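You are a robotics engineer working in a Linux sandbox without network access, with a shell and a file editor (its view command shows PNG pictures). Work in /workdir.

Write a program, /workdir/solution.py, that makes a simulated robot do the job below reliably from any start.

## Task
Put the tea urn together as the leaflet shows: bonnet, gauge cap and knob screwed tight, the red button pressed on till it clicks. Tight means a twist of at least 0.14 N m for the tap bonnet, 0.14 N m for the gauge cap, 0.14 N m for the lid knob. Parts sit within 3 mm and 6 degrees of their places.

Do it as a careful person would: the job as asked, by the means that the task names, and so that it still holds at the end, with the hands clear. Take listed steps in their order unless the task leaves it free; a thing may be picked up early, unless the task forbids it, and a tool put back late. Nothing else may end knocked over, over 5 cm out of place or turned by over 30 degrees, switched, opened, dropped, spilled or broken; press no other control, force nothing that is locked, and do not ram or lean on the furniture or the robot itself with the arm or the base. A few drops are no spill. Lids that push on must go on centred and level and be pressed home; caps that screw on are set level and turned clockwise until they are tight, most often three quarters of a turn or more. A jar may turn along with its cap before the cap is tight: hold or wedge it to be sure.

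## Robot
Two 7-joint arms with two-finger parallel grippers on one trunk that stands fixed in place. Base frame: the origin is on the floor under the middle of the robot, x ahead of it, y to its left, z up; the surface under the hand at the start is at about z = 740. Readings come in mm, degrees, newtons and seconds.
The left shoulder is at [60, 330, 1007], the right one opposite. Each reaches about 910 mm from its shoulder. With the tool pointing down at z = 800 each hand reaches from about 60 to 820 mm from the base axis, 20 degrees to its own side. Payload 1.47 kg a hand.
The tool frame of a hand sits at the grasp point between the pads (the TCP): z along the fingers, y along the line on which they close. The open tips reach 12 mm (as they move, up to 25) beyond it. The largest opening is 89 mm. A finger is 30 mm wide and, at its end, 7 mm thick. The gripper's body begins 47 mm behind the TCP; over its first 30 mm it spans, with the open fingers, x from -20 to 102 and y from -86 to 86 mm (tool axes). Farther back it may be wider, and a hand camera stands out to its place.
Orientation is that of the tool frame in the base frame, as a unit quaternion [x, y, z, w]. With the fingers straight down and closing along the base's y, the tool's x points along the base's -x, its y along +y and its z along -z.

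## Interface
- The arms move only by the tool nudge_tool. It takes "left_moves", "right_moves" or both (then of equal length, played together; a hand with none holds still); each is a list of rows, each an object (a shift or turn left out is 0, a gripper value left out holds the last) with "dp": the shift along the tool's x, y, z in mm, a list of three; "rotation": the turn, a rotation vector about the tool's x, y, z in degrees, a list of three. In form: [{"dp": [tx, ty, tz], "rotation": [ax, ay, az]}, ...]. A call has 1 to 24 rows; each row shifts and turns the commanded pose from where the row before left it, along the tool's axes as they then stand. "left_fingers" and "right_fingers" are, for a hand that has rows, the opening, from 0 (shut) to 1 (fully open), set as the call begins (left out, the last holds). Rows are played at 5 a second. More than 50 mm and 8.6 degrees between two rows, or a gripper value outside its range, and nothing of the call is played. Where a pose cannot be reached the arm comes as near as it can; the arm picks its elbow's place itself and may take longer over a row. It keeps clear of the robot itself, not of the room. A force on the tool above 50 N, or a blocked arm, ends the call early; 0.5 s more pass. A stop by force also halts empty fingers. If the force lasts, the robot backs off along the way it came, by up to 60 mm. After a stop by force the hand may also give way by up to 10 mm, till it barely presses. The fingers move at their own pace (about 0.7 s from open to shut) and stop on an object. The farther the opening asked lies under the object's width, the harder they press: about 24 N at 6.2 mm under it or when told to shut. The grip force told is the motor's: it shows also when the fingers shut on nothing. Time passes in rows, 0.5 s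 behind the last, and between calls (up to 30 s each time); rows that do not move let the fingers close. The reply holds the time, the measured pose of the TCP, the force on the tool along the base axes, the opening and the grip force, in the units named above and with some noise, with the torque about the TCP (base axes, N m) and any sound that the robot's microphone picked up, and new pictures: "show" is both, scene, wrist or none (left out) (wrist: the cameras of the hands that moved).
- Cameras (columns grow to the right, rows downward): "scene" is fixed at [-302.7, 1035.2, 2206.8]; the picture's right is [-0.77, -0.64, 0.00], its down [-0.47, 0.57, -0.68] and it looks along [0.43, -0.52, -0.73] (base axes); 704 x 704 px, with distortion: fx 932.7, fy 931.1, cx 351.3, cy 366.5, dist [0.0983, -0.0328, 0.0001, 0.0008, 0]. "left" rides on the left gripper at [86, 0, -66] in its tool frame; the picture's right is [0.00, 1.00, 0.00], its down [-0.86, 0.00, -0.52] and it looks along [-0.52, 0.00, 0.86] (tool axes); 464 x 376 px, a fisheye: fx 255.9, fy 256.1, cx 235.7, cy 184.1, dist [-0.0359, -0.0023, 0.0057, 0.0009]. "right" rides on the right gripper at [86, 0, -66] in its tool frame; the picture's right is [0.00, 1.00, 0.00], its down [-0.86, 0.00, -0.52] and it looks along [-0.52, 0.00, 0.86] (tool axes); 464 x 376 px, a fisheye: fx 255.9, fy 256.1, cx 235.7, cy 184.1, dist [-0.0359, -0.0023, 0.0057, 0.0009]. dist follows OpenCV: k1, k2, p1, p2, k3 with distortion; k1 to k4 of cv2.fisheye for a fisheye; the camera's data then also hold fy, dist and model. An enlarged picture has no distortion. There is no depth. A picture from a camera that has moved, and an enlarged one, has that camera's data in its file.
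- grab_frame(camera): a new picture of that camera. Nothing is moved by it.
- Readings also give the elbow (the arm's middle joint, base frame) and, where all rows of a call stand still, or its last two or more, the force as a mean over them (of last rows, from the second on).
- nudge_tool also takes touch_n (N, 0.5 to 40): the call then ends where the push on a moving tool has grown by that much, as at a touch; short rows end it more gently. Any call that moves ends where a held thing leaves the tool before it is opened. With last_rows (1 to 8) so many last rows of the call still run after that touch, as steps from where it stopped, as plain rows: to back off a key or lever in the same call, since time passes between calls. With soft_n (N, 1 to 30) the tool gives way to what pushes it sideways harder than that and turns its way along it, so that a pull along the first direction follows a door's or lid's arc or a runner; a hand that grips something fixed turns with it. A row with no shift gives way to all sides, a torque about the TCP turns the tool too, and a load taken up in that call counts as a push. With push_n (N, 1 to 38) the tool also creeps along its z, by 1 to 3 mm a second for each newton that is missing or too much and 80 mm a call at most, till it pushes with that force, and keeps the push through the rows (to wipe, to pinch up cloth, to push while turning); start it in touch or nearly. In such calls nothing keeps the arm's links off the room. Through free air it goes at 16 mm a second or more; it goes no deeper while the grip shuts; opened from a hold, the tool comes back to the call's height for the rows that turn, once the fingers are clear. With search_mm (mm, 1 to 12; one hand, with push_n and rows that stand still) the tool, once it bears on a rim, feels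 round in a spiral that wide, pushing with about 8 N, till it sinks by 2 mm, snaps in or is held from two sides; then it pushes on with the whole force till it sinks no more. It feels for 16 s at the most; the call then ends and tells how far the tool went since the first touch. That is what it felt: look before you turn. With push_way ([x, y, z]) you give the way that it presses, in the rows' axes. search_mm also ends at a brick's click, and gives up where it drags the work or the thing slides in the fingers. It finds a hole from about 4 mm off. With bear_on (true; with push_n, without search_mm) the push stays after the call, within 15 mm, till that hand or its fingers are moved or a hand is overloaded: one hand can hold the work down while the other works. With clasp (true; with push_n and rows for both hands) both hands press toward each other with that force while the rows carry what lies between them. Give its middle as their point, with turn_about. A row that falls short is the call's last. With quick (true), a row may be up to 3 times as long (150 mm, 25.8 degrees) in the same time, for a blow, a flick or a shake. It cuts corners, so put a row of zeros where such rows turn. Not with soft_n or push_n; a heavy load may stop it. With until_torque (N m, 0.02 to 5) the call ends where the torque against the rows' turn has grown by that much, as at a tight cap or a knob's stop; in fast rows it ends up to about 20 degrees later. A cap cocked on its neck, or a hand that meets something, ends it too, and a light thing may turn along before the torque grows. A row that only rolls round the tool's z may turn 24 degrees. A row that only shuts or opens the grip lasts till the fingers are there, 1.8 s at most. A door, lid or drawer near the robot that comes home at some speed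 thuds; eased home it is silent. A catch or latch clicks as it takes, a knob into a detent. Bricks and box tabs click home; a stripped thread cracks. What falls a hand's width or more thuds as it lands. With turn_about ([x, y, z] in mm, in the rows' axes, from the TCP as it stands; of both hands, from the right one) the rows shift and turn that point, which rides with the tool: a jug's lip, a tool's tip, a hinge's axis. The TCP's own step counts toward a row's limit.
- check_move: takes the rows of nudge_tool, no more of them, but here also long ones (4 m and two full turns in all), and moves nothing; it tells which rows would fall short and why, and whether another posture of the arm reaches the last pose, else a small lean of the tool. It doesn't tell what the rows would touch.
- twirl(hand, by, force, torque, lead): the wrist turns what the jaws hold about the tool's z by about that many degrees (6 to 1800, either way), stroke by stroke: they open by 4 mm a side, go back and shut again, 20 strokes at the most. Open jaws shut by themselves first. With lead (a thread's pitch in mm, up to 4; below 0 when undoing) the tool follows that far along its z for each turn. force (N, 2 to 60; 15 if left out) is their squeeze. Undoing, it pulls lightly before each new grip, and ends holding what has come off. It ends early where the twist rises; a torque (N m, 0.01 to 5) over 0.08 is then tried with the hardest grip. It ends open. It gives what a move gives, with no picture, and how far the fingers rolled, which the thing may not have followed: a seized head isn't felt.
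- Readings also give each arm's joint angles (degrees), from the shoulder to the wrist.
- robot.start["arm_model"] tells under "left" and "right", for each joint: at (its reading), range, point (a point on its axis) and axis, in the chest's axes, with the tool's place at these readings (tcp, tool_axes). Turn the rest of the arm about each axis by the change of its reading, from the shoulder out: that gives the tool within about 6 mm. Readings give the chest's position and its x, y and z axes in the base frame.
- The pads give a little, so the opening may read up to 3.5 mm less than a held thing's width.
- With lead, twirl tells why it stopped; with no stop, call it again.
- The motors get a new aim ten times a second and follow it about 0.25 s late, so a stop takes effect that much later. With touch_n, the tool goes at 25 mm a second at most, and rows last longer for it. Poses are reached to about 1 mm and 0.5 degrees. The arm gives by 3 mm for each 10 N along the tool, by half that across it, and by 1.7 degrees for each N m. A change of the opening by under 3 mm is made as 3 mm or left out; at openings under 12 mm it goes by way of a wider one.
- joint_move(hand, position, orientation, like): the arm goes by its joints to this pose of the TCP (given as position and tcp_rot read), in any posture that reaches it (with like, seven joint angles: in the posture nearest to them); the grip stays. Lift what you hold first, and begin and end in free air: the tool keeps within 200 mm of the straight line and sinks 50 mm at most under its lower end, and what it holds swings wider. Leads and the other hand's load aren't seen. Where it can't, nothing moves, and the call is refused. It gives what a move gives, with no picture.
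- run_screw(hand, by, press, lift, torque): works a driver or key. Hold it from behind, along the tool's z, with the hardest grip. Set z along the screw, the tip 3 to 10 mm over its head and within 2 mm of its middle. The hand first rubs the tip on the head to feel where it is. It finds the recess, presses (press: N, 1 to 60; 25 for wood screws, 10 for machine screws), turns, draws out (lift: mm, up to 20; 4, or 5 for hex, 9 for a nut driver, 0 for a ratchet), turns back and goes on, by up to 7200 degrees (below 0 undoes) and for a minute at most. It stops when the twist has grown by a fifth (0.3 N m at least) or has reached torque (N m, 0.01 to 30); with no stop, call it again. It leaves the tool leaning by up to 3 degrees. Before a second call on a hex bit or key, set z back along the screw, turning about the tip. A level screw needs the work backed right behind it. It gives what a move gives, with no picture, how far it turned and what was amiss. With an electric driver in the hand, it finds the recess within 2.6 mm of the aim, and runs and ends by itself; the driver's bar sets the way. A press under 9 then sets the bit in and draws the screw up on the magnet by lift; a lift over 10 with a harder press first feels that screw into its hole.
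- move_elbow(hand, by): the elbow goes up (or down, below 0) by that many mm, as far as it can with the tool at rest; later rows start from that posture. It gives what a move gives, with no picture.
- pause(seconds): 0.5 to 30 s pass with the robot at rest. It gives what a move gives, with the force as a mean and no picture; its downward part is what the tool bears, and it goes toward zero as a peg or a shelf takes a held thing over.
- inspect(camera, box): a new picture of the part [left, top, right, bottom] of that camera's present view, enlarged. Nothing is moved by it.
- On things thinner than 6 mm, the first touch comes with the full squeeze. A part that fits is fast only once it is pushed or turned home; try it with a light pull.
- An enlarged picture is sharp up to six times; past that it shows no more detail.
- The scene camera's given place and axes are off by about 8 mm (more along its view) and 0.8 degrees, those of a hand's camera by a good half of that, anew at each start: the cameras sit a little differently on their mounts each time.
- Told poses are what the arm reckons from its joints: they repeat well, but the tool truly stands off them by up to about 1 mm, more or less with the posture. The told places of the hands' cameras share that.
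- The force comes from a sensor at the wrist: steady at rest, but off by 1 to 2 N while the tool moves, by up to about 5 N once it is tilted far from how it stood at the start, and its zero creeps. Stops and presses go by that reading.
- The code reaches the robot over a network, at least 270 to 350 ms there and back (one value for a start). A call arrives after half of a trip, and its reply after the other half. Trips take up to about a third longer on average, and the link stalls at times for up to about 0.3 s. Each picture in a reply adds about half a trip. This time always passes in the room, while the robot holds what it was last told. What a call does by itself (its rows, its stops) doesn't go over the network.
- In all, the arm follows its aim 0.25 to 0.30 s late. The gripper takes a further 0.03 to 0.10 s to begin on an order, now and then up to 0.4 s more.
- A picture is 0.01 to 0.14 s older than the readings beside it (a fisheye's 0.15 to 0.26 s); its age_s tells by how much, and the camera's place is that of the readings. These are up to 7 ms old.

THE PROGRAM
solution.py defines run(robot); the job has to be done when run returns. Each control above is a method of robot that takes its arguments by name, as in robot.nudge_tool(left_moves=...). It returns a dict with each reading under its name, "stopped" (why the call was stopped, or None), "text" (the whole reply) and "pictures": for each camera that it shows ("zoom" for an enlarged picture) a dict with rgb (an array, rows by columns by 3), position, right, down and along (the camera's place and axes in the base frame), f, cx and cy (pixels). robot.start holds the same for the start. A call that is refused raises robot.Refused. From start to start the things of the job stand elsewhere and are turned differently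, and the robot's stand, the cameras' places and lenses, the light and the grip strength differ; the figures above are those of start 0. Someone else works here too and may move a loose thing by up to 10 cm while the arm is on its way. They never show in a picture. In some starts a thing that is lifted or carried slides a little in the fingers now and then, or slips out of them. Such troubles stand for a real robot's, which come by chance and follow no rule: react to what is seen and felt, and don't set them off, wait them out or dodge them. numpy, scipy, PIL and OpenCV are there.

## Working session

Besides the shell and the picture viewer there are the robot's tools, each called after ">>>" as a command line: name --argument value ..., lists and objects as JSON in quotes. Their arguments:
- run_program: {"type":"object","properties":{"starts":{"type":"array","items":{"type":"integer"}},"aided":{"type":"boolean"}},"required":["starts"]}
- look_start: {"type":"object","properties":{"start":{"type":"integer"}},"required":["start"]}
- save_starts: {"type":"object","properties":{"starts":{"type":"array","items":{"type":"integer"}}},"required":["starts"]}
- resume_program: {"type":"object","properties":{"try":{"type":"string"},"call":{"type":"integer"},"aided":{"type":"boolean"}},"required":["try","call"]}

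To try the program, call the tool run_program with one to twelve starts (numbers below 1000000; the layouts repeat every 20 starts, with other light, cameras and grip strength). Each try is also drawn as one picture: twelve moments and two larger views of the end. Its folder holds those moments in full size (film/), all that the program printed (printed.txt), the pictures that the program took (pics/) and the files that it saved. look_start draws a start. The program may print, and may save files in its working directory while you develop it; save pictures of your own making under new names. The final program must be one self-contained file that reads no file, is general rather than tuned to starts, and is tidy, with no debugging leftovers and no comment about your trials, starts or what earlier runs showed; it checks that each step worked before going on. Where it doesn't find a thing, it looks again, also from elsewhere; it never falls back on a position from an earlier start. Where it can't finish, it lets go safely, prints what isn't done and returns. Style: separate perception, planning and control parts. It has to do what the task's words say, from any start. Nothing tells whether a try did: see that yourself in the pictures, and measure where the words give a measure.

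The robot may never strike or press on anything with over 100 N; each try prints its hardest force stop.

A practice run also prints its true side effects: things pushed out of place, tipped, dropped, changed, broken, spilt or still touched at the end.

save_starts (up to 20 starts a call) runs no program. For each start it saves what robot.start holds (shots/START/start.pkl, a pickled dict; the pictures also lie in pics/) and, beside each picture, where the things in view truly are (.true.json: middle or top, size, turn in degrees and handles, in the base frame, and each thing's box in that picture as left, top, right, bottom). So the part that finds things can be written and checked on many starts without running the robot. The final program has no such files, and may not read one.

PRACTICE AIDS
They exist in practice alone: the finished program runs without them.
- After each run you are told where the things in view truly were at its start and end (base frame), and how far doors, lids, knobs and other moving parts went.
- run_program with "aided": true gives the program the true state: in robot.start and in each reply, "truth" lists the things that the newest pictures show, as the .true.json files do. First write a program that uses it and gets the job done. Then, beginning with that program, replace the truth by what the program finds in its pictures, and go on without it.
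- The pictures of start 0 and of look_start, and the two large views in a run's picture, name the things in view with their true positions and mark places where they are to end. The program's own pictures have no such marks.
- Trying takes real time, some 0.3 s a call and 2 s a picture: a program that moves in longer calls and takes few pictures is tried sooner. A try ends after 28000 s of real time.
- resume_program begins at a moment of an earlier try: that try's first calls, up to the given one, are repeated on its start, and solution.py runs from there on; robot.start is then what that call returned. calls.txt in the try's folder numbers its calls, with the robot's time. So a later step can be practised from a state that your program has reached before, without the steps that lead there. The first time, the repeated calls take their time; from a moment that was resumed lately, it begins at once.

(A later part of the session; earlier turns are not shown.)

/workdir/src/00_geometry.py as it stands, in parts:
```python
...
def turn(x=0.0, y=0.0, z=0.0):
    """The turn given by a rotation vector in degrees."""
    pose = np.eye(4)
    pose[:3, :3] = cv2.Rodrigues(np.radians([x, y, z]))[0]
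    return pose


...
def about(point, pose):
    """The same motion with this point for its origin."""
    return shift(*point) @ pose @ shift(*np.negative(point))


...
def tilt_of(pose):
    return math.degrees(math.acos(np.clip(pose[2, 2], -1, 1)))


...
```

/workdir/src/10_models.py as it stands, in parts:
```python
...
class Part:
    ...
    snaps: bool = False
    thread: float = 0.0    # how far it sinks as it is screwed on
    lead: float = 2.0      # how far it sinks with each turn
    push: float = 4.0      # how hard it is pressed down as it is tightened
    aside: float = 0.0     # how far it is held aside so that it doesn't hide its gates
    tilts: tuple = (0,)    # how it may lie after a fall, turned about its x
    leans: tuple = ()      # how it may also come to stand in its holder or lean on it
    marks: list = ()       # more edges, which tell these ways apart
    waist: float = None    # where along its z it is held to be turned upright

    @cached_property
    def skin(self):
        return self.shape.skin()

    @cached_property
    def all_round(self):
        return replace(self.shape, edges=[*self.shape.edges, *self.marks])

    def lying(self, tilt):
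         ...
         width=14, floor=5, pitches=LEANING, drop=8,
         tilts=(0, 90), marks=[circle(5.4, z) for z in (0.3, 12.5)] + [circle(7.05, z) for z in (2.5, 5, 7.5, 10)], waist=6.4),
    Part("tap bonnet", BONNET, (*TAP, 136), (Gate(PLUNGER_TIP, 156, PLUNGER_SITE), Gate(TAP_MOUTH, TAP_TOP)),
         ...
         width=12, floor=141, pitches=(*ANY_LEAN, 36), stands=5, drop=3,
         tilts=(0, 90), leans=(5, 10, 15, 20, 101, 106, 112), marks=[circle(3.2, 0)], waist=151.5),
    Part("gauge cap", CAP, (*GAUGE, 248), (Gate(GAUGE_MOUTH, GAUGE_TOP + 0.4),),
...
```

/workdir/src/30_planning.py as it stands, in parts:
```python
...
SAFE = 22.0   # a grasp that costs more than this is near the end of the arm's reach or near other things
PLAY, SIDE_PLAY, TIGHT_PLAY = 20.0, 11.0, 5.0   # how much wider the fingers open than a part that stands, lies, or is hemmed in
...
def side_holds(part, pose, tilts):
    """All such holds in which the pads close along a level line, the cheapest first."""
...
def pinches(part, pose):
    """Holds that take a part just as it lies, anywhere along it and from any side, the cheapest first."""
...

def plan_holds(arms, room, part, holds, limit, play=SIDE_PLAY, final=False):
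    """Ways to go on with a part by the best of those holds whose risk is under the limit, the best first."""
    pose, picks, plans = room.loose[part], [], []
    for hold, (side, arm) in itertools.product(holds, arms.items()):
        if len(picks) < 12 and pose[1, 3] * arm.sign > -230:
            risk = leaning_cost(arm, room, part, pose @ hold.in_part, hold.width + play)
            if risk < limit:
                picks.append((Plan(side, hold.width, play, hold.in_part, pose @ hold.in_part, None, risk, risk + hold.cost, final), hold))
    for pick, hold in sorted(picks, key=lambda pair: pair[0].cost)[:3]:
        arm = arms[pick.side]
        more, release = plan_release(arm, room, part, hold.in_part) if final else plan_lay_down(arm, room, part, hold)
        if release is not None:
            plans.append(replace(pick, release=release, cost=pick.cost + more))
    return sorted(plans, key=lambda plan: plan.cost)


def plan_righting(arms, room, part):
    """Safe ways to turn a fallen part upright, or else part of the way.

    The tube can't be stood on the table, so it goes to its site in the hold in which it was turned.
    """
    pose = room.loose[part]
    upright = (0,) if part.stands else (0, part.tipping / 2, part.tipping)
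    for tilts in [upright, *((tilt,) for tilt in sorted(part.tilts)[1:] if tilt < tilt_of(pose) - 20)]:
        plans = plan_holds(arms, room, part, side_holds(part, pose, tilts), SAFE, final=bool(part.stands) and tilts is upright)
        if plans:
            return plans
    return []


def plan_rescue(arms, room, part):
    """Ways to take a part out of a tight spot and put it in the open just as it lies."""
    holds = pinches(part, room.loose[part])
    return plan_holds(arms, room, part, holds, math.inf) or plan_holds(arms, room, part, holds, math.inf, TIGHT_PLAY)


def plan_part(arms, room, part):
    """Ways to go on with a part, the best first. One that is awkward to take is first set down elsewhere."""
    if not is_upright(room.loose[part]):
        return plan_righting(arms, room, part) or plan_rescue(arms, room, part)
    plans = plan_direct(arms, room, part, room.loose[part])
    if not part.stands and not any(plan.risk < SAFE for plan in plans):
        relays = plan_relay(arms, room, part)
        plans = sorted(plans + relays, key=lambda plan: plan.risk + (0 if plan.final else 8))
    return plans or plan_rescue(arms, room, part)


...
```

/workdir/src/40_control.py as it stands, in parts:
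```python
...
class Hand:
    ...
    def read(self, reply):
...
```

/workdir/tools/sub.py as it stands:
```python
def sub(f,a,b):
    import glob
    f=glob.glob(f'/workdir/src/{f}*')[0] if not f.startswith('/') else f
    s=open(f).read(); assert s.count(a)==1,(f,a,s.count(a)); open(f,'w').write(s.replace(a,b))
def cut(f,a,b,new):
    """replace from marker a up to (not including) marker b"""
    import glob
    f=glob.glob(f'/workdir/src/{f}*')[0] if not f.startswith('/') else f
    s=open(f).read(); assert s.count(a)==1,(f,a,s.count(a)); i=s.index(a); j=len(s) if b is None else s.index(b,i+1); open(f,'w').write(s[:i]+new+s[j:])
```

```bash
cd /workdir && sed -n '620,645p;807,826p' runs/024_start20/log.txt | cut -c1-220 | tr -s ' '; grep -h -A12 "set down" runs/024*/log.txt | grep -E "set down" | wc -l; for d in runs/024*; do grep -E "^plan.*'to'|   found|set down" $d/log.txt | cut -c1-200 | tr -s ' ' | grep -A2 "^plan" | sed 's/pitch.*tilt/tilt/' | paste - - - | grep -v "^--" | cut -c1-250; done | head -50
```

```text
plan gauge tube right pitch 0 -> 0 yaw -112 -> -82 risk 3 cost 12 tilt 91 ('to', array([669.21, -43.26, 747.19]), 91)
#378 762s nudge r 1 p [ 726.5 -353.6 974.2] yaw 90.0 f [-0.4 0.2 0.4] m [-0.02 -0.1 0. ] gap 88.8 0.1 
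#379 763s nudge r 1 p [ 726. -353.9 997. ] yaw 90.0 f [-0.2 0.2 0.1] m [-0.03 -0.08 -0.02] gap 88.8 0.1 
#380 764s nudge r 1 p [ 726. -354.1 1022. ] yaw 90.0 f [-0.2 0.3 0.2] m [-0.05 -0.07 -0.01] gap 88.8 0.1 
#381 766s nudge r 1 p [ 711.1 -350.2 1045.2] yaw 90.0 f [-0.8 0.8 -0.5] m [-0.12 -0.17 0.01] gap 88.8 0.1 
#382 770s joint r 0 p [ 708.4 -403.1 1046.8] yaw -112.2 f [-0.1 0.1 0. ] m [-0.01 -0.06 -0.01] gap 88.8 0.1 
#383 772s nudge r 5 {'right_fingers': 0.26} p [ 707.9 -403.8 827. ] yaw -112.2 f [0. 0.1 0.1] m [-0.01 -0.06 -0.01] gap 23.7 0.1 
#384 777s nudge r 18 {'touch_n': 4.0} p [ 708. -403.6 768. ] yaw -112.2 f [0.1 0.2 0. ] m [-0.03 -0.05 0. ] gap 23.7 0.1 
#385 778s nudge r 1 {'right_fingers': 0.0} p [ 708. -403.6 767. ] yaw -112.2 f [0. 0.2 0.1] m [-0.02 -0.06 0. ] gap 12.0 27.6 
 gap 12.0 27.6 [0. 0.2 0.1]
#386 780s nudge r 4 p [ 707.9 -403.4 826.7] yaw -112.2 f [-0.1 0.4 -0.6] m [-0.06 -0.04 -0.01] gap 12.0 27.2 
#387 785s nudge r 19 p [ 687.8 -173.4 827. ] yaw -82.5 f [-0.1 0. -0.1] m [-0.01 -0.07 -0.01] gap 12.0 27.9 
 carried ['60', '60', '60', '60', '60', '60', '60'] None [-6.04 0.44 8.4 -0.21 -6.73 0.2 3.93]
#388 788s nudge r 24 {'touch_n': 4.0} p [ 688.5 -172.8 795.5] yaw -82.3 f [-0.2 0. 0.5] m [ 0.04 -0.04 0. ] gap 12.0 27.4 STOP in row 10 (right hand): touch; 's line, as far along as the tool got
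#389 789s nudge r 17 {'touch_n': 4.0} p [ 687.6 -173.6 795.3] yaw -82.1 f [0. 0.1 0.5] m [-0.04 -0.06 -0.01] gap 12.0 27.9 STOP in row 3 (right hand): touch; 's line, as far along as the tool got
#390 791s nudge r 20 {'touch_n': 4.0} p [ 688.4 -173.2 795. ] yaw -82.1 f [0.2 0.3 0.6] m [ 0.01 -0.05 -0.01] gap 12.0 28.0 STOP in row 5 (right hand): touch; 's line, as far along as the tool got
#391 793s nudge r 20 {'touch_n': 4.0} p [ 688. -173.4 794.8] yaw -82.1 f [0. 0. 0.7] m [ 0.01 -0.04 -0.01] gap 12.0 27.9 STOP in row 5 (right hand): touch; 's line, as far along as the tool got
 set down [670.22 -43.27 775.88] touch [0. 0. 0.7]
#392 794s nudge r 1 {'right_fingers': 0.19} p [ 688.1 -173.4 794.8] yaw -82.1 f [-0.1 0.1 0. ] m [-0.02 -0.07 0. ] gap 16.4 0.1 
#393 795s nudge r 1 {'right_fingers': 0.27} p [ 688.1 -173.3 794.8] yaw -82.1 f [0.1 0.2 0.2] m [-0.02 -0.04 -0.01] gap 23.7 0.1 
#394 797s nudge r 3 p [ 687.4 -173.5 826.5] yaw -82.1 f [ 0.2 0. -0.4] m [ 0. -0.02 0. ] gap 23.7 0.0 
#395 800s nudge r 6 p [ 687.6 -172.9 1057.4] yaw -82.1 f [0. 0.3 0.4] m [-0.04 -0.05 -0.01] gap 23.7 0.1 
#396 802s pause r 0 {'seconds': 0.5} p [ 687.5 -172.8 1057.6] yaw -82.1 f [0. 0.1 0. ] m [-0.03 -0.06 -0.01] gap 23.7 0.0 
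#397 804s nudge r 1 p [ 686.8 -173.8 1061.1] yaw -82.1 f [0. 0.1 0.2] m [-0.03 -0.06 -0.01] gap 23.7 0.1 
#398 805s joint r 0 p [ 666.3 -123.8 1060.9] yaw -60.3 f [-0.2 -0.1 0.9] m [ 0. -0.07 -0.01] gap 23.7 0.0 
#399 807s nudge r 1 {'right_fingers': 1.0} p [ 680.8 -119.8 1032.1] yaw -59.9 f [-0.1 0.3 0. ] m [-0.04 -0.07 -0.01] gap 88.8 0.1 
plan gauge tube right pitch 0 -> 0 yaw -93 -> -93 risk 4 cost 10 tilt 90 ('to', array([683.54, -42.58, 746.97]), 90)
#453 957s nudge r 3 p [ 680.3 -119.7 1046.1] yaw 120.0 f [ 0.1 0.1 -0.1] m [-0.01 -0.04 0. ] gap 88.8 0.0 
#454 961s joint r 0 p [ 628.9 -130.3 1047.2] yaw -92.8 f [-0.1 0.1 0.1] m [-0.02 -0.07 0. ] gap 88.8 0.0 
#455 963s nudge r 5 {'right_fingers': 0.26} p [ 629. -130.5 826.5] yaw -92.8 f [-0.3 0. -0.3] m [-0.01 -0.09 0. ] gap 22.4 0.1 
#456 968s nudge r 19 {'touch_n': 4.0} p [ 629.1 -130.8 767.7] yaw -92.8 f [-0.1 0. 0.1] m [-0.01 -0.06 0. ] gap 22.4 0.1 
#457 969s nudge r 1 {'right_fingers': 0.0} p [ 629.1 -130.8 767.7] yaw -92.8 f [-0.1 0. 0.1] m [ 0. -0.05 0. ] gap 12.0 27.6 
 gap 12.0 27.6 [-0.1 0. 0.1]
#458 971s nudge r 4 p [ 628.9 -130.7 827.6] yaw -92.8 f [ 0. 0.1 -0.1] m [-0.03 -0.04 0.01] gap 12.0 27.8 
#459 973s nudge r 7 p [ 679.5 -138.5 827.7] yaw -92.8 f [0. 0. 0.] m [-0.02 -0.05 0. ] gap 12.0 27.9 
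 carried ['60', '60', '60'] None [-1.68 0.17 2.3 -0.13 -1.96 0. 0.97]
#460 976s nudge r 24 {'touch_n': 4.0} p [ 679.6 -138.1 796.6] yaw -92.8 f [-0.1 0.2 0.8] m [ 0.02 -0.08 0. ] gap 12.0 28.1 STOP in row 10 (right hand): touch; 's line, as far along as the tool got
#461 978s nudge r 17 {'touch_n': 4.0} p [ 679.6 -138.2 796.6] yaw -92.8 f [0.1 0.3 1. ] m [ 0.02 -0.07 -0.01] gap 12.0 28.1 STOP in row 3 (right hand): touch; 's line, as far along as the tool got
 set down [684.14 -42.55 775.84] touch [0.1 0.3 1. ]
#462 979s nudge r 1 {'right_fingers': 0.19} p [ 678.8 -138.7 796.6] yaw -92.8 f [-0.1 0.1 0.1] m [-0.01 -0.06 0. ] gap 16.8 0.0 
#463 980s nudge r 1 {'right_fingers': 0.27} p [ 678.8 -138.6 796.7] yaw -92.8 f [-0.1 0.2 0.1] m [-0.03 -0.07 0. ] gap 23.7 0.1 
#464 982s nudge r 3 p [ 679.2 -138.3 827.6] yaw -92.8 f [-0.3 0.3 -0.3] m [-0.05 -0.09 -0.01] gap 23.7 0.0 
#465 984s nudge r 6 p [ 678.9 -138.1 1060.3] yaw -92.8 f [-0.3 0.2 -0.1] m [-0.03 -0.09 -0.01] gap 23.7 0.1 
#466 986s joint r 0 p [ 666.3 -123.9 1060.6] yaw -60.0 f [-0.2 0.1 0.2] m [ 0. -0.08 0. ] gap 23.7 0.0 
#467 987s nudge r 1 {'right_fingers': 1.0} p [ 681.2 -120.3 1032.2] yaw -60.1 f [-0.1 -0.1 0.4] m [ 0.01 -0.07 0. ] gap 88.8 0.1 
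#468 988s nudge r 1 {'right_fingers': 1.0} p [ 680.2 -120.5 1004.2] yaw -60.1 f [ 0.2 0.7 -0.3] m [-0.08 -0.02 -0.01] gap 88.8 0.1 
57
plan tap spring right tilt 90 ('to', array([ 562.42, -298.6 , 742.47]), 27)	 set down [ 562.48 -298.84 743.21] touch [ 0. -0.1 1. ]	 found tap spring [ 564.42 -298.45 746.45] tilt 0 low 0.5 sup 0.84
 found gauge tube [ 728. -353.75 747.21] tilt 91 low 0.8 sup 1.00	plan gauge tube right tilt 91 ('to', array([669.21, -43.26, 747.19]), 91)	 set down [670.22 -43.27 775.88] touch [0. 0. 0.7]
 found gauge tube [ 620.97 -124.46 746.11] tilt 90 low 0.3 sup 1.00	plan gauge tube right tilt 90 ('to', array([663.26, -44.33, 745.9 ]), 90)	 set down [663.53 -44.06 774.91] touch [0. 0.3 0.8]
 found gauge tube [ 630. -112.56 747.62] tilt 90 low 1.3 sup 1.00	plan gauge tube right tilt 90 ('to', array([683.54, -42.58, 746.97]), 90)	 set down [684.14 -42.55 775.84] touch [0.1 0.3 1. ]
 found gauge tube [ 627.94 -115.76 747.38] tilt 90 low 1.1 sup 1.00	plan gauge tube right tilt 90 ('to', array([680.32, -42.5 , 746.83]), 90)	 set down [681.19 -42.57 775.63] touch [0. 0.5 0.4]
 found gauge tube [ 630.67 -118.25 746.77] tilt 90 low 0.8 sup 1.00	plan gauge tube right tilt 90 ('to', array([680.54, -42.5 , 746.33]), 90)	 set down [681.12 -42.53 774.46] touch [-0.1 0.1 0.4]
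 found gauge tube [ 662.66 -123.46 746.71] tilt 90 low 0.6 sup 1.00	plan gauge tube right tilt 90 ('to', array([674.61, -42.69, 745.71]), 90)	
plan gauge cap right tilt 90 ('to', array([378.3 , 2.94, 743.67]), 14)	 set down [378. 3.34 743.46] touch [-0.3 0.3 1.6]	 found gauge cap [377.47 5.36 754.31] tilt 0 low 0.4 sup 0.97
 found tap plunger [359.84 -79.7 763.89] tilt 0 low 0.9 sup 0.98		
plan tap plunger left tilt 97 ('to', array([341.15, 242. , 740.8 ]), 6)	 set down [342.02 242.01 740.91] touch [0.2 0.3 0.7]	 found tap plunger [341.71 242.21 763.58] tilt 0 low 0.6 sup 1.00
 found gauge cap [377.87 -97.52 756.08] tilt 90 low 1.0 sup 0.95	plan gauge cap left tilt 90 ('to', array([378.3 , -97.06, 743.67]), 14)	 set down [378.52 -96.38 743.54] touch [1. 0.7 1.3]
 found gauge cap [378.99 -96.35 754.89] tilt 0 low 1.0 sup 0.99	--	plan red tap button right tilt 90 ('to', array([ 313.32, -177.92, 750.73]), 90)
plan red tap button right tilt 90 ('to', array([ 313.32, -177.92, 750.73]), 90)	 set down [ 314.32 -177.73 751.05] touch [-1.1 0.5 0.3]	 found red tap button [ 325.92 -174.68 751.97] tilt 88 low 1.1 sup 0.90
plan red tap button right tilt 88 ('to', array([ 321.96, -183.4 , 746.22]), 34)	 set down [ 321.72 -183.68 746.68] touch [-0.4 0.3 0.1]	 found red tap button [ 322.9 -189.68 747.89] tilt 179 low 0.6 sup 0.92
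plan red tap button left tilt 179 ('to', array([316.5 , 6.06, 763.61]), 90)	 set down [315.69 6.24 761.92] None [0.1 1.2 3.4]	 found tap spring [ 738.93 -381.5 746.74] tilt 85 low 0.2 sup 0.84
plan tap spring right tilt 85 ('to', array([ 322.42, -178.6 , 742.47]), 27)	 set down [ 322.75 -178.52 743.2 ] touch [-0.2 0.1 0. ]	 found tap spring [ 325.48 -176.92 746.98] tilt 0 low 1.0 sup 0.82
plan tap spring right tilt 90 ('to', array([485.96, 121.89, 747.05]), 90)	 set down [485.96 121.84 746.41] None [-0.7 -0.4 2.7]	 found tap spring [478.81 121.87 745.87] tilt 96 low -0.9 sup 0.85
plan tap spring right tilt 96 ('to', array([477.58, 121.4 , 750.08]), 27)	 set down [477.3 122.29 749.15] None [-0.4 -0.1 0.5]	 found tap spring [476.22 123.88 746.65] tilt 0 low 0.7 sup 0.83
 found pump stem [360.73 142.99 801.86] tilt 0 low 0.9 sup 0.99	--	plan drip pan left tilt 0 ('to', array([460., 40., 740.]), 0)
 found drip pan [ 488.28 -208.41 751.51] tilt 3 low -1.3 sup 0.65	 found drip pan [ 495.22 -206.2 749.18] tilt 0 low -0.8 sup 0.55	
plan lid knob right tilt 179 ('to', array([660., -71., 758.]), 90)	 set down [660.15 -71.06 758.32] touch [-1.1 -0.4 0.4]	 found lid knob [663.77 -60.12 758.88] tilt 90 low 1.0 sup 1.00
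plan lid knob right tilt 90 ('to', array([660. , -6.32, 750.28]), 35)	 set down [660.67 -6.18 749.82] None [-2.3 -0.7 2.4]	 found lid knob [661.1 0.35 751.85] tilt 0 low 0.8 sup 0.95
 found red tap button [461.74 304.05 746.86] tilt 0 low -0.1 sup 1.00	--	plan gauge cap right tilt 90 ('to', array([ 603.3 , -205.71, 747.11]), 28)
 set down [ 602.98 -205.75 747.91] touch [-1.8 -0.1 -0.5]	 found gauge cap [ 606.4 -215.95 754.66] tilt 0 low 0.8 sup 1.00	
plan gauge tube right tilt 90 ('to', array([ 632.18, -131.79, 746.05]), 90)	 set down [ 632.49 -131.91 745.12] touch [-0.1 0.1 0.1]	 found gauge tube [ 562.3 -162.93 746.29] tilt 90 low 0.3 sup 0.99
plan gauge cap left tilt 179 ('to', array([273.05, 107.96, 755.63]), 90)	 set down [273.24 107.16 754.22] touch [-0.1 -0.2 0. ]	 found gauge cap [287.49 114.72 755.93] tilt 90 low 0.9 sup 0.97
plan gauge cap right tilt 90 ('to', array([ 636.6 , -240. , 743.67]), 14)	 set down [ 636.2 -239.2 742.9] touch [ 0.6 -0.2 1.3]	 found gauge cap [ 628.44 -238. 754.25] tilt 0 low 0.3 sup 0.95
 found red tap button [279.58 116.47 747.1 ] tilt 0 low 0.1 sup 0.99	--	plan tap plunger right tilt 98 ('to', array([ 276.05, -217.57, 750.39]), 98)
 set down [ 276.21 -217.05 752.09] touch [-0.6 0.8 0.2]	 found tap plunger [ 280.22 -239.62 747.11] tilt 98 low -0.1 sup 0.97	plan tap plunger right tilt 98 ('to', array([ 282.3, -240. , 740.8]), 6)
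 set down [ 281.16 -240.61 740.55] touch [ 0.9 0.5 -0.5]	 found tap plunger [ 280.22 -240.41 763.93] tilt 0 low 0.9 sup 0.99	
plan gauge cap right tilt 180 ('to', array([ 512.04, -446.95, 755.63]), 90)	 set down [ 512.44 -447.81 755.22] touch [ 0.2 -0.4 -1.4]	 found gauge cap [ 500.44 -441.48 755.34] tilt 90 low 0.3 sup 0.94
plan gauge cap right tilt 90 ('to', array([ 523.3 , -454.29, 747.11]), 28)	 set down [ 523.25 -454.81 747.06] touch [-0.2 -2.4 -0.8]	 found gauge cap [ 527.7 -447.16 754.57] tilt 0 low 0.7 sup 0.95
 found tap spring [ 501.73 -239.41 746.17] tilt 92 low -0.1 sup 0.79	plan tap spring right tilt 92 ('to', array([577.58, 101.4 , 744.97]), 27)	 set down [577.24 101.05 744.45] touch [0. 2.4 1.9]
 found tap spring [574.61 102.06 746.42] tilt 0 low 0.5 sup 0.90	--	plan red tap button right tilt 84 ('to', array([ 541.96, -223.4 , 746.42]), 34)
 set down [ 541.94 -223.66 746.33] touch [ 0.9 0.5 -0.3]	 found red tap button [ 542.41 -223.14 746.98] tilt 0 low -0.0 sup 0.99	
plan gauge cap left tilt 90 ('to', array([657.06, -81.7 , 743.67]), 14)	 set down [656.45 -81.75 743.46] touch [0.1 0.1 0.6]	 found gauge cap [654.99 -83.92 754.68] tilt 0 low 0.8 sup 0.99
 found tap plunger [538.92 -78.96 746.99] tilt 97 low 0.1 sup 0.99	plan tap plunger right tilt 97 ('to', array([543.97, -82.29, 744.14]), 11)	 set down [544.7 -83. 742.02] None [ 0.3 -1.1 2.9]
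 found tap plunger [544.82 -83.18 763.94] tilt 0 low 0.9 sup 0.99	--	plan gauge tube right tilt 90 ('to', array([ 587.27, -398.48, 746.99]), 90)
 set down [ 587.8 -398.13 746.67] touch [ 0.6 -0.5 1. ]	 found gauge tube [ 520.34 -359.79 745.58] tilt 90 low -0.4 sup 1.00	--
plan red tap button right tilt 178 ('to', array([ 473. , -320. , 763.61]), 90)	 set down [ 473.87 -320.17 762.33] None [ 0. -0.7 3.5]	 found red tap button [ 457.58 -320.79 746.55] tilt 0 low -0.4 sup 1.00
plan gauge tube right tilt 90 ('to', array([625.57, -62.7 , 745.72]), 90)	 set down [ 697.78 -222.6 740. ] touch [0.1 0.5 0.3]	 found tap plunger [350.9 208.47 748.57] tilt 93 low 1.1 sup 0.96
plan tap plunger right tilt 93 ('to', array([ 642.93, -138.62, 748.69]), 93)	 set down [ 643.17 -138.08 748.42] None [-0.1 0.6 2.5]	 found tap plunger [ 619.54 -138.94 747.06] tilt 97 low 0.1 sup 1.00
plan tap plunger right tilt 97 ('to', array([ 639.01, -127.4 , 749.87]), 97)	 set down [ 639.1 -126.73 749.48] touch [0.5 0.7 0.6]	 found tap plunger [ 619.36 -139.14 746.9 ] tilt 97 low -0.0 sup 1.00
plan tap plunger right tilt 97 ('to', array([ 620. , -142.3, 740.8]), 6)	 set down [ 620.06 -141.9 740.56] touch [0.5 0.8 0.9]	 found tap plunger [ 620.27 -141.52 763.58] tilt 0 low 0.6 sup 1.00
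 found tap spring [ 540.25 -220.01 746.7 ] tilt 91 low 0.5 sup 0.85	plan tap spring right tilt 91 ('to', array([ 542.8 , -220. , 742.47]), 27)	 set down [ 542.84 -219.51 742.97] touch [0.6 0.4 0.3]
 found tap spring [ 545.27 -219.35 746.76] tilt 0 low 0.8 sup 0.86		
plan gauge tube right tilt 90 ('to', array([593.48, -23.91, 745.71]), 90)	 set down [594.39 -24.53 745.84] touch [ 0.1 -0.1 0.8]	 found gauge tube [539.99 -80.38 747.05] tilt 90 low 0.9 sup 0.99
 found tap spring [535.6 -87.42 746.94] tilt 0 low 1.0 sup 0.84	plan drip pan left tilt 0 ('to', array([680., 0., 740.]), 0)	 found drip pan [520.73 500.54 750.39] tilt 0 low 0.4 sup 1.00
plan drip pan left tilt 0 ('to', array([680., 0., 740.]), 0)	 found drip pan [489.68 437.01 750.65] tilt 0 low 0.7 sup 0.98	 found gauge cap [ 581.28 -153.66 754.67] tilt 180 low 0.7 sup 1.00
plan gauge cap right tilt 180 ('to', array([660. , -73.9 , 757.03]), 90)	 found gauge cap [ 524.06 -217.42 754.72] tilt 180 low 0.7 sup 0.99	plan gauge cap right tilt 180 ('to', array([666.95, -72.04, 755.63]), 90)
```

```bash
cd /workdir && python3 - <<'E'
exec(open('tools/sub.py').read())
sub('10',"""    waist: float = None    # where along its z it is held to be turned upright
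""","""    waist: float = None    # where along its z it is held to be turned upright
    either_way: bool = False   # its two ends are alike
""")
sub('10',"waist=6.4),","waist=6.4,\n         either_way=True),")
sub('10',"waist=151.5),","waist=151.5, either_way=True),")
sub('30','''def plan_holds(arms, room, part, holds, limit, play=SIDE_PLAY, final=False):
    """Ways to go on with a part by the best of those holds whose risk is under the limit, the best first."""
    pose, picks, plans = room.loose[part], [], []
''','''def plan_holds(arms, room, part, pose, holds, limit, play=SIDE_PLAY, final=False):
    """Ways to go on with a part by the best of those holds whose risk is under the limit, the best first."""
    picks, plans = [], []
''')
cut('30','''    pose = room.loose[part]
    upright = (0,)''','def plan_part(','''    pose = room.loose[part]
    poses = [pose, pose @ about((0, 0, part.height / 2), turn(x=180))] if part.either_way else [pose]
    upright = (0,) if part.stands else (0, part.tipping / 2, part.tipping)
    for tilts in [upright, *((tilt,) for tilt in sorted(part.tilts)[1:] if tilt < tilt_of(pose) - 20)]:
        final = bool(part.stands) and tilts is upright
        plans = [plan for way in poses for plan in plan_holds(arms, room, part, way, side_holds(part, way, tilts), SAFE, final=final)]
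        if plans:
            return sorted(plans, key=lambda plan: plan.cost)
    return []


def plan_rescue(arms, room, part):
    """Ways to take a part out of a tight spot and put it in the open just as it lies."""
    pose = room.loose[part]
    holds = pinches(part, pose)
    return plan_holds(arms, room, part, pose, holds, math.inf) or plan_holds(arms, room, part, pose, holds, math.inf, TIGHT_PLAY)


''')
E
grep -nE "DROPPED|search|found|examined|RESULT|TROUBLE" runs/024_start24/log.txt | cut -c1-260 | tr -s ' ' | tail -22; echo; grep -nE "DROPPED|search|found|examined|RESULT|TROUBLE|plan" runs/024_start23/log.txt | cut -c1-260 | tr -s ' ' | tail -32
```

```text
888: found tap bonnet [ 607.02 -218.3 746.73] tilt 173 low -3.4 sup 0.61
889: TRUTH examined tap bonnet [350.0, -94.0, 752.0] z [740.0, 764.0] tilt 15 yaw 5.0 age 0
952: found tap bonnet [664.01 -5.33 747.11] tilt 179 low -1.2 sup 0.72
953: TRUTH examined tap bonnet [350.0, -94.0, 752.0] z [740.0, 764.0] tilt 15 yaw 5.0 age 0
1021:search tap bonnet [array([350.5, -97. , 740. ])] [array([ 352.75, -102.25, 740. ]), array([460.75, 303.5 , 740. ]), array([ 609.24, -223.9 , 740. ]), array([ 607.34, -724.35, 740. ]), array([ 418. , -748.75, 740. ]), array([ 450.92, -673.13, 74
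1045: found tap bonnet [349.59 -92.4 751.02] tilt 15 low -1.2 sup 0.66
1046: TRUTH examined tap bonnet [350.0, -94.0, 752.0] z [740.0, 764.0] tilt 15 yaw 5.0 age 0
1073: found tap bonnet [349.18 -92.18 751.02] tilt 16 low -1.3 sup 0.68
1074: TRUTH examined tap bonnet [350.0, -94.0, 752.0] z [740.0, 764.0] tilt 15 yaw 5.0 age 0
1101: found tap bonnet [467.59 301.96 746.2 ] tilt 0 low -2.0 sup 0.41
1102: TRUTH examined tap bonnet [350.0, -94.0, 752.0] z [740.0, 764.0] tilt 15 yaw 5.0 age 0
1128: found tap bonnet [465.35 301.61 756.63] tilt 91 low -0.0 sup 0.41
1129: TRUTH examined tap bonnet [350.0, -94.0, 752.0] z [740.0, 764.0] tilt 15 yaw 5.0 age 0
1161: found tap bonnet [ 606.78 -217.71 749.74] tilt 175 low 0.0 sup 0.66
1162: TRUTH examined tap bonnet [350.0, -94.0, 752.0] z [740.0, 764.0] tilt 15 yaw 5.0 age 0
1220: found tap bonnet [664.5 -9.8 746.02] tilt 175 low -3.5 sup 0.63
1221: TRUTH examined tap bonnet [350.0, -94.0, 752.0] z [740.0, 764.0] tilt 15 yaw 5.0 age 0
1288:search tap bonnet [array([349. , -95.5, 740. ])] [array([ 349. , -101.5, 740. ]), array([460.75, 304.25, 740. ]), array([ 612.78, -225.34, 740. ]), array([ 583.83, -711.73, 740. ]), array([ 379.75, -592. , 740. ]), array([ 449.16, -646.99, 740. 
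1290: TRUTH examined tap bonnet [350.0, -94.0, 752.0] z [740.0, 764.0] tilt 15 yaw 5.0 age 1
1293: elif not job.examine(part, np.array([*(t['centre'][:2] + rng.uniform(-5, 5, 2)), TABLE])): notes.append('unseen'); job.search(part)
1295: File "solution.py", line 2059, in search
1320:RESULT tap bonnet unseen FAIL clock

647: TRUTH examined drip pan [491.0, -209.0, 762.0] z [740.0, 784.0] tilt 24 yaw -89.0 age 0
695:search drip pan [] [array([ 502. , -231.25, 740. ]), array([382. , 121.25, 740. ]), array([356.57, 175.06, 740. ]), array([389.5 , 134.75, 740. ]), array([475.75, 110.75, 740. ]), array([433. , 17.75, 740. ]), array([368.5 , 113.75, 740. ]), ar
736: found drip pan [ 495.22 -206.2 749.18] tilt 0 low -0.8 sup 0.55
737: TRUTH examined drip pan [491.0, -209.0, 762.0] z [740.0, 784.0] tilt 24 yaw -89.0 age 0
766: found drip pan [ 494.84 -231.87 767.77] tilt 90 low -1.0 sup 0.59
767: TRUTH examined drip pan [491.0, -209.0, 762.0] z [740.0, 784.0] tilt 24 yaw -89.0 age 0
802: found drip pan [367.64 107.01 752.18] tilt 177 low 0.0 sup 0.36
803: TRUTH examined drip pan [491.0, -209.0, 762.0] z [740.0, 784.0] tilt 24 yaw -89.0 age 0
847: found drip pan [370.74 181.79 768.36] tilt 90 low -0.0 sup 0.36
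848: TRUTH examined drip pan [491.0, -209.0, 762.0] z [740.0, 784.0] tilt 24 yaw -89.0 age 0
891: found drip pan [376.36 154.3 768.74] tilt 89 low -1.3 sup 0.29
892: TRUTH examined drip pan [491.0, -209.0, 762.0] z [740.0, 784.0] tilt 24 yaw -89.0 age 0
953:search drip pan [] [array([ 496.75, -230.5 , 740. ]), array([ 680.5 , -747.25, 740. ]), array([ 522.8 , -747.34, 740. ]), array([ 464.69, -641.88, 740. ]), array([326.2, 161.6, 740. ]), array([433. , 19.25, 740. ]), array([ 505., -622., 740.]),
993: found drip pan [ 493. -209.1 751.26] tilt 177 low -1.4 sup 0.65
994: TRUTH examined drip pan [491.0, -209.0, 762.0] z [740.0, 784.0] tilt 24 yaw -89.0 age 0
1023: found drip pan [ 495.11 -233.17 767.42] tilt 89 low -1.1 sup 0.63
1024: TRUTH examined drip pan [491.0, -209.0, 762.0] z [740.0, 784.0] tilt 24 yaw -89.0 age 0
1065: found drip pan [ 653.2 -768.87 767.74] tilt 91 low -1.6 sup 0.51
1066: TRUTH examined drip pan [491.0, -209.0, 762.0] z [740.0, 784.0] tilt 24 yaw -89.0 age 0
1110: found drip pan [ 511.54 -777.27 750.2 ] tilt 173 low -5.0 sup 0.46
1111: TRUTH examined drip pan [491.0, -209.0, 762.0] z [740.0, 784.0] tilt 24 yaw -89.0 age 0
1155: found drip pan [379.49 154.39 769.1 ] tilt 89 low -1.0 sup 0.31
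1156: TRUTH examined drip pan [491.0, -209.0, 762.0] z [740.0, 784.0] tilt 24 yaw -89.0 age 0
1217:search drip pan [] [array([ 501.25, -229. , 740. ]), array([ 685.75, -745. , 740. ]), array([ 529.75, -731.5 , 740. ]), array([850.75, -42.25, 740. ]), array([481.24, 127.79, 740. ]), array([ 450.25, -745.75, 740. ]), array([323.5 , 160.25, 74
1257: found drip pan [ 493.32 -209.93 750.52] tilt 174 low -4.0 sup 0.65
1258: TRUTH examined drip pan [491.0, -209.0, 762.0] z [740.0, 784.0] tilt 24 yaw -89.0 age 0
1296: found drip pan [ 495.93 -232.77 766.85] tilt 89 low -1.3 sup 0.59
1297: TRUTH examined drip pan [491.0, -209.0, 762.0] z [740.0, 784.0] tilt 24 yaw -89.0 age 0
1300: TRUTH examined drip pan [491.0, -209.0, 762.0] z [740.0, 784.0] tilt 24 yaw -89.0 age 1
1303: elif not job.examine(part, np.array([*(t['centre'][:2] + rng.uniform(-5, 5, 2)), TABLE])): notes.append('unseen'); job.search(part)
1305: File "solution.py", line 2059, in search
1337:RESULT drip pan unseen FAIL clock
```

```bash
cd /workdir && sed -n '1022,1046p' runs/024_start24/log.txt | cut -c1-170 | tr -s ' '; sed -n '696,736p' runs/024_start23/log.txt | grep -E "inspect" ; ls runs/024_start24/pics | tail -30 | tr '\n' ' '; ls runs/024_start23/pics | grep zoom | tr '\n' ' '; cat tools/mont.py
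```

```text
#739 1524s joint l 0 p [ 289.5 520. 1109.7] yaw 89.8 f [-0.1 0.1 -0.3] m [-0.03 0. 0.04] gap 88.5 0.1 
#740 1526s joint r 0 p [ 309. -101.5 1052.2] yaw 0.2 f [-1.1 0. -1.1] m [-0.06 -0.19 0.01] gap 88.9 0.1 
#741 1528s nudge r 5 {'right_fingers': 1.0} p [ 309.6 -101.7 834.7] yaw 0.1 f [-1. 0.2 -0.6] m [-0.06 -0.18 0.01] gap 88.9 0.1 
#742 1530s pause r 0 {'seconds': 0.5} p [ 309.1 -101.7 834. ] yaw 0.0 f [-1. 0.1 -0.8] m [-0.06 -0.18 0.01] gap 88.9 0.1 
#743 inspect right 
#744 1532s nudge r 5 p [ 308.5 -101.5 1052.4] yaw 0.2 f [-0.8 0.3 -1.1] m [-0.08 -0.16 -0.01] gap 88.9 0.0 
#745 1534s joint r 0 p [ 316.1 -120.8 1060.6] yaw -68.7 f [-1.1 -0.1 -1.1] m [-0.03 -0.2 0. ] gap 88.9 0.0 
#746 1536s joint r 0 p [ 322.4 -132.5 1049.6] yaw -135.5 f [-1.3 -0.2 -0.6] m [ 0.02 -0.2 -0.04] gap 88.9 0.0 
#747 1538s joint r 0 p [ 333.7 -138.9 1060.5] yaw 157.7 f [-1.7 -0.4 -0.9] m [ 0.07 -0.24 -0.09] gap 88.9 0.1 
#748 1541s joint r 0 p [ 353.4 -145.8 1052.6] yaw 90.0 f [-2. -0.6 -1. ] m [ 0.12 -0.25 -0.18] gap 88.9 0.1 
#749 1542s nudge r 5 {'right_fingers': 1.0} p [ 352.8 -145.9 834.1] yaw 90.0 f [-1.9 -0.6 -0.7] m [ 0.09 -0.24 -0.17] gap 88.9 0.1 
#750 1544s pause r 0 {'seconds': 0.5} p [ 352.8 -145.7 834.2] yaw 90.0 f [-1.8 -0.4 -0.8] m [ 0.09 -0.23 -0.16] gap 88.9 0.2 
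#751 inspect right 
 lying 0 0 33 0.70 [ 0.23 -0.41 3.01 15.43 -0.11 -0.04 -0.17 -0.31 -0.14 0.35]
 lying 90 174 13 0.58 [ 0.1 0.72 -1.24 4.07 -0.42 1.36 -0.03 -0.04 -0.02 0.04]
 lying 90 96 14 0.59 [ 0.55 -0.68 -0.76 -0.51 4.79 -4.32 -0.03 -0.06 -0.05 0.04]
 lying 90 -6 10 0.56 [-0.11 0.22 -1.28 0.03 -0. 0.35 -0.09 -0.2 -0.11 0.18]
 lying 180 0 6 0.53 [-0.48 -0.36 -0.55 0.29 0.42 -0. -0.16 -0.3 -0.2 0.26]
 lying 0 0 26 0.66 [-0. 0.12 2.87 15.33 -0.14 -0.06 -0.17 -0.36 -0.15 0.4 ]
 lying 90 0 10 0.56 [ 0.09 0.23 0.32 3.81 -0.02 -0.23 -0.01 -0.05 -0.04 0.04]
 lying 90 96 16 0.60 [ 0.06 -0.27 -0.74 -0.61 5.82 -4.82 -0.02 -0.02 -0.04 0. ]
 lying 90 -84 9 0.56 [ 0.1 -0.36 -1.05 -0.67 6.21 -4.84 0.11 0.15 0.07 -0.18]
 lying 180 0 11 0.56 [-0.75 -0.2 -0.64 -0.53 1.1 0. -0.18 -0.35 -0.2 0.32]
 found tap bonnet [349.59 -92.4 751.02] tilt 15 low -1.2 sup 0.66
 TRUTH examined tap bonnet [350.0, -94.0, 752.0] z [740.0, 764.0] tilt 15 yaw 5.0 age 0
#520 inspect right 
#528 inspect right 
925_zoom.json 925_zoom.png 936_right.json 936_right.png 939_right.json 939_right.png 942_right.json 942_right.png 945_right.json 945_right.png 948_right.json 948_right.png 951_right.json 951_right.png 954_right.json 954_right.png 957_right.json 957_right.png 961_left.json 961_left.png 964_left.json 964_left.png 967_left.json 967_left.png 970_left.json 970_left.png 973_left.json 973_left.png 976_left.json 976_left.png 126_zoom.json 126_zoom.png 152_zoom.json 152_zoom.png 165_zoom.json 165_zoom.png 223_zoom.json 223_zoom.png 228_zoom.json 228_zoom.png 234_zoom.json 234_zoom.png 266_zoom.json 266_zoom.png 271_zoom.json 271_zoom.png 276_zoom.json 276_zoom.png 305_zoom.json 305_zoom.png 319_zoom.json 319_zoom.png 334_zoom.json 334_zoom.png 375_zoom.json 375_zoom.png 380_zoom.json 380_zoom.png 386_zoom.json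 386_zoom.png 410_zoom.json 410_zoom.png 415_zoom.json 415_zoom.png 420_zoom.json 420_zoom.png 454_zoom.json 454_zoom.png 462_zoom.json 462_zoom.png 482_zoom.json 482_zoom.png 488_zoom.json 488_zoom.png 515_zoom.json 515_zoom.png 524_zoom.json 524_zoom.png 575_zoom.json 575_zoom.png 583_zoom.json 583_zoom.png 588_zoom.json 588_zoom.png 594_zoom.json 594_zoom.png 600_zoom.json 600_zoom.png 605_zoom.json 605_zoom.png 610_zoom.json 610_zoom.png 617_zoom.json 617_zoom.png 622_zoom.json 622_zoom.png 627_zoom.json 627_zoom.png 633_zoom.json 633_zoom.png 638_zoom.json 638_zoom.png 643_zoom.json 643_zoom.png 692_zoom.json 692_zoom.png 701_zoom.json 701_zoom.png 706_zoom.json 706_zoom.png 711_zoom.json 711_zoom.png 717_zoom.json 717_zoom.png 725_zoom.json 725_zoom.png 731_zoom.json 731_zoom.png 736_zoom.json 736_zoom.png 741_zoom.json 741_zoom.png 748_zoom.json 748_zoom.png 753_zoom.json 753_zoom.png 758_zoom.json 758_zoom.png 807_zoom.json 807_zoom.png 815_zoom.json 815_zoom.png 821_zoom.json 821_zoom.png 826_zoom.json 826_zoom.png #!/usr/bin/env python3
"""mont.py out cols size files..."""
import sys,cv2,numpy as np,os
out,cols,size=sys.argv[1],int(sys.argv[2]),int(sys.argv[3])
ims=[]
for f in sys.argv[4:]:
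    a=cv2.imread(f); h,w=a.shape[:2]; k=size/max(h,w)
    a=cv2.resize(a,(int(w*k),int(h*k)),interpolation=cv2.INTER_AREA if k<1 else cv2.INTER_CUBIC)
    if os.environ.get('ROT'): a=a[::-1,::-1].copy()
    if os.environ.get('GAMMA'): a=(255*(a/255.)**float(os.environ['GAMMA'])).astype(np.uint8)
    b=np.zeros((size,size,3),np.uint8); b[:a.shape[0],:a.shape[1]]=a
    cv2.putText(b,os.path.basename(f)[:-4],(4,16),0,0.5,(0,255,255),1); ims.append(b)
while len(ims)%cols: ims.append(np.zeros((size,size,3),np.uint8))
cv2.imwrite(out,np.vstack([np.hstack(ims[i:i+cols]) for i in range(0,len(ims),cols)]))
```

```bash
cd /workdir && sed -n '696,736p' runs/024_start23/log.txt | grep -E "inspect"; ls runs/024_start24/pics | grep zoom.png | tr '\n' ' '
```

```text
#520 inspect right 
#528 inspect right 
161_zoom.png 167_zoom.png 172_zoom.png 194_zoom.png 199_zoom.png 205_zoom.png 225_zoom.png 231_zoom.png 236_zoom.png 267_zoom.png 285_zoom.png 304_zoom.png 348_zoom.png 367_zoom.png 385_zoom.png 415_zoom.png 420_zoom.png 425_zoom.png 447_zoom.png 452_zoom.png 457_zoom.png 477_zoom.png 482_zoom.png 487_zoom.png 506_zoom.png 511_zoom.png 517_zoom.png 537_zoom.png 542_zoom.png 547_zoom.png 566_zoom.png 574_zoom.png 625_zoom.png 633_zoom.png 641_zoom.png 650_zoom.png 656_zoom.png 661_zoom.png 666_zoom.png 672_zoom.png 677_zoom.png 682_zoom.png 688_zoom.png 693_zoom.png 699_zoom.png 710_zoom.png 728_zoom.png 747_zoom.png 804_zoom.png 813_zoom.png 821_zoom.png 829_zoom.png 835_zoom.png 840_zoom.png 846_zoom.png 851_zoom.png 856_zoom.png 861_zoom.png 867_zoom.png 872_zoom.png 878_zoom.png 889_zoom.png 906_zoom.png 925_zoom.png 
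```

```bash
cd /workdir && GAMMA=0.7 python3 tools/mont.py view/a.png 4 380 runs/024_start24/pics/{804,813,821,829}_zoom.png runs/024_start23/pics/{575,583,515,524}_zoom.png
```

```text
(no output)
```

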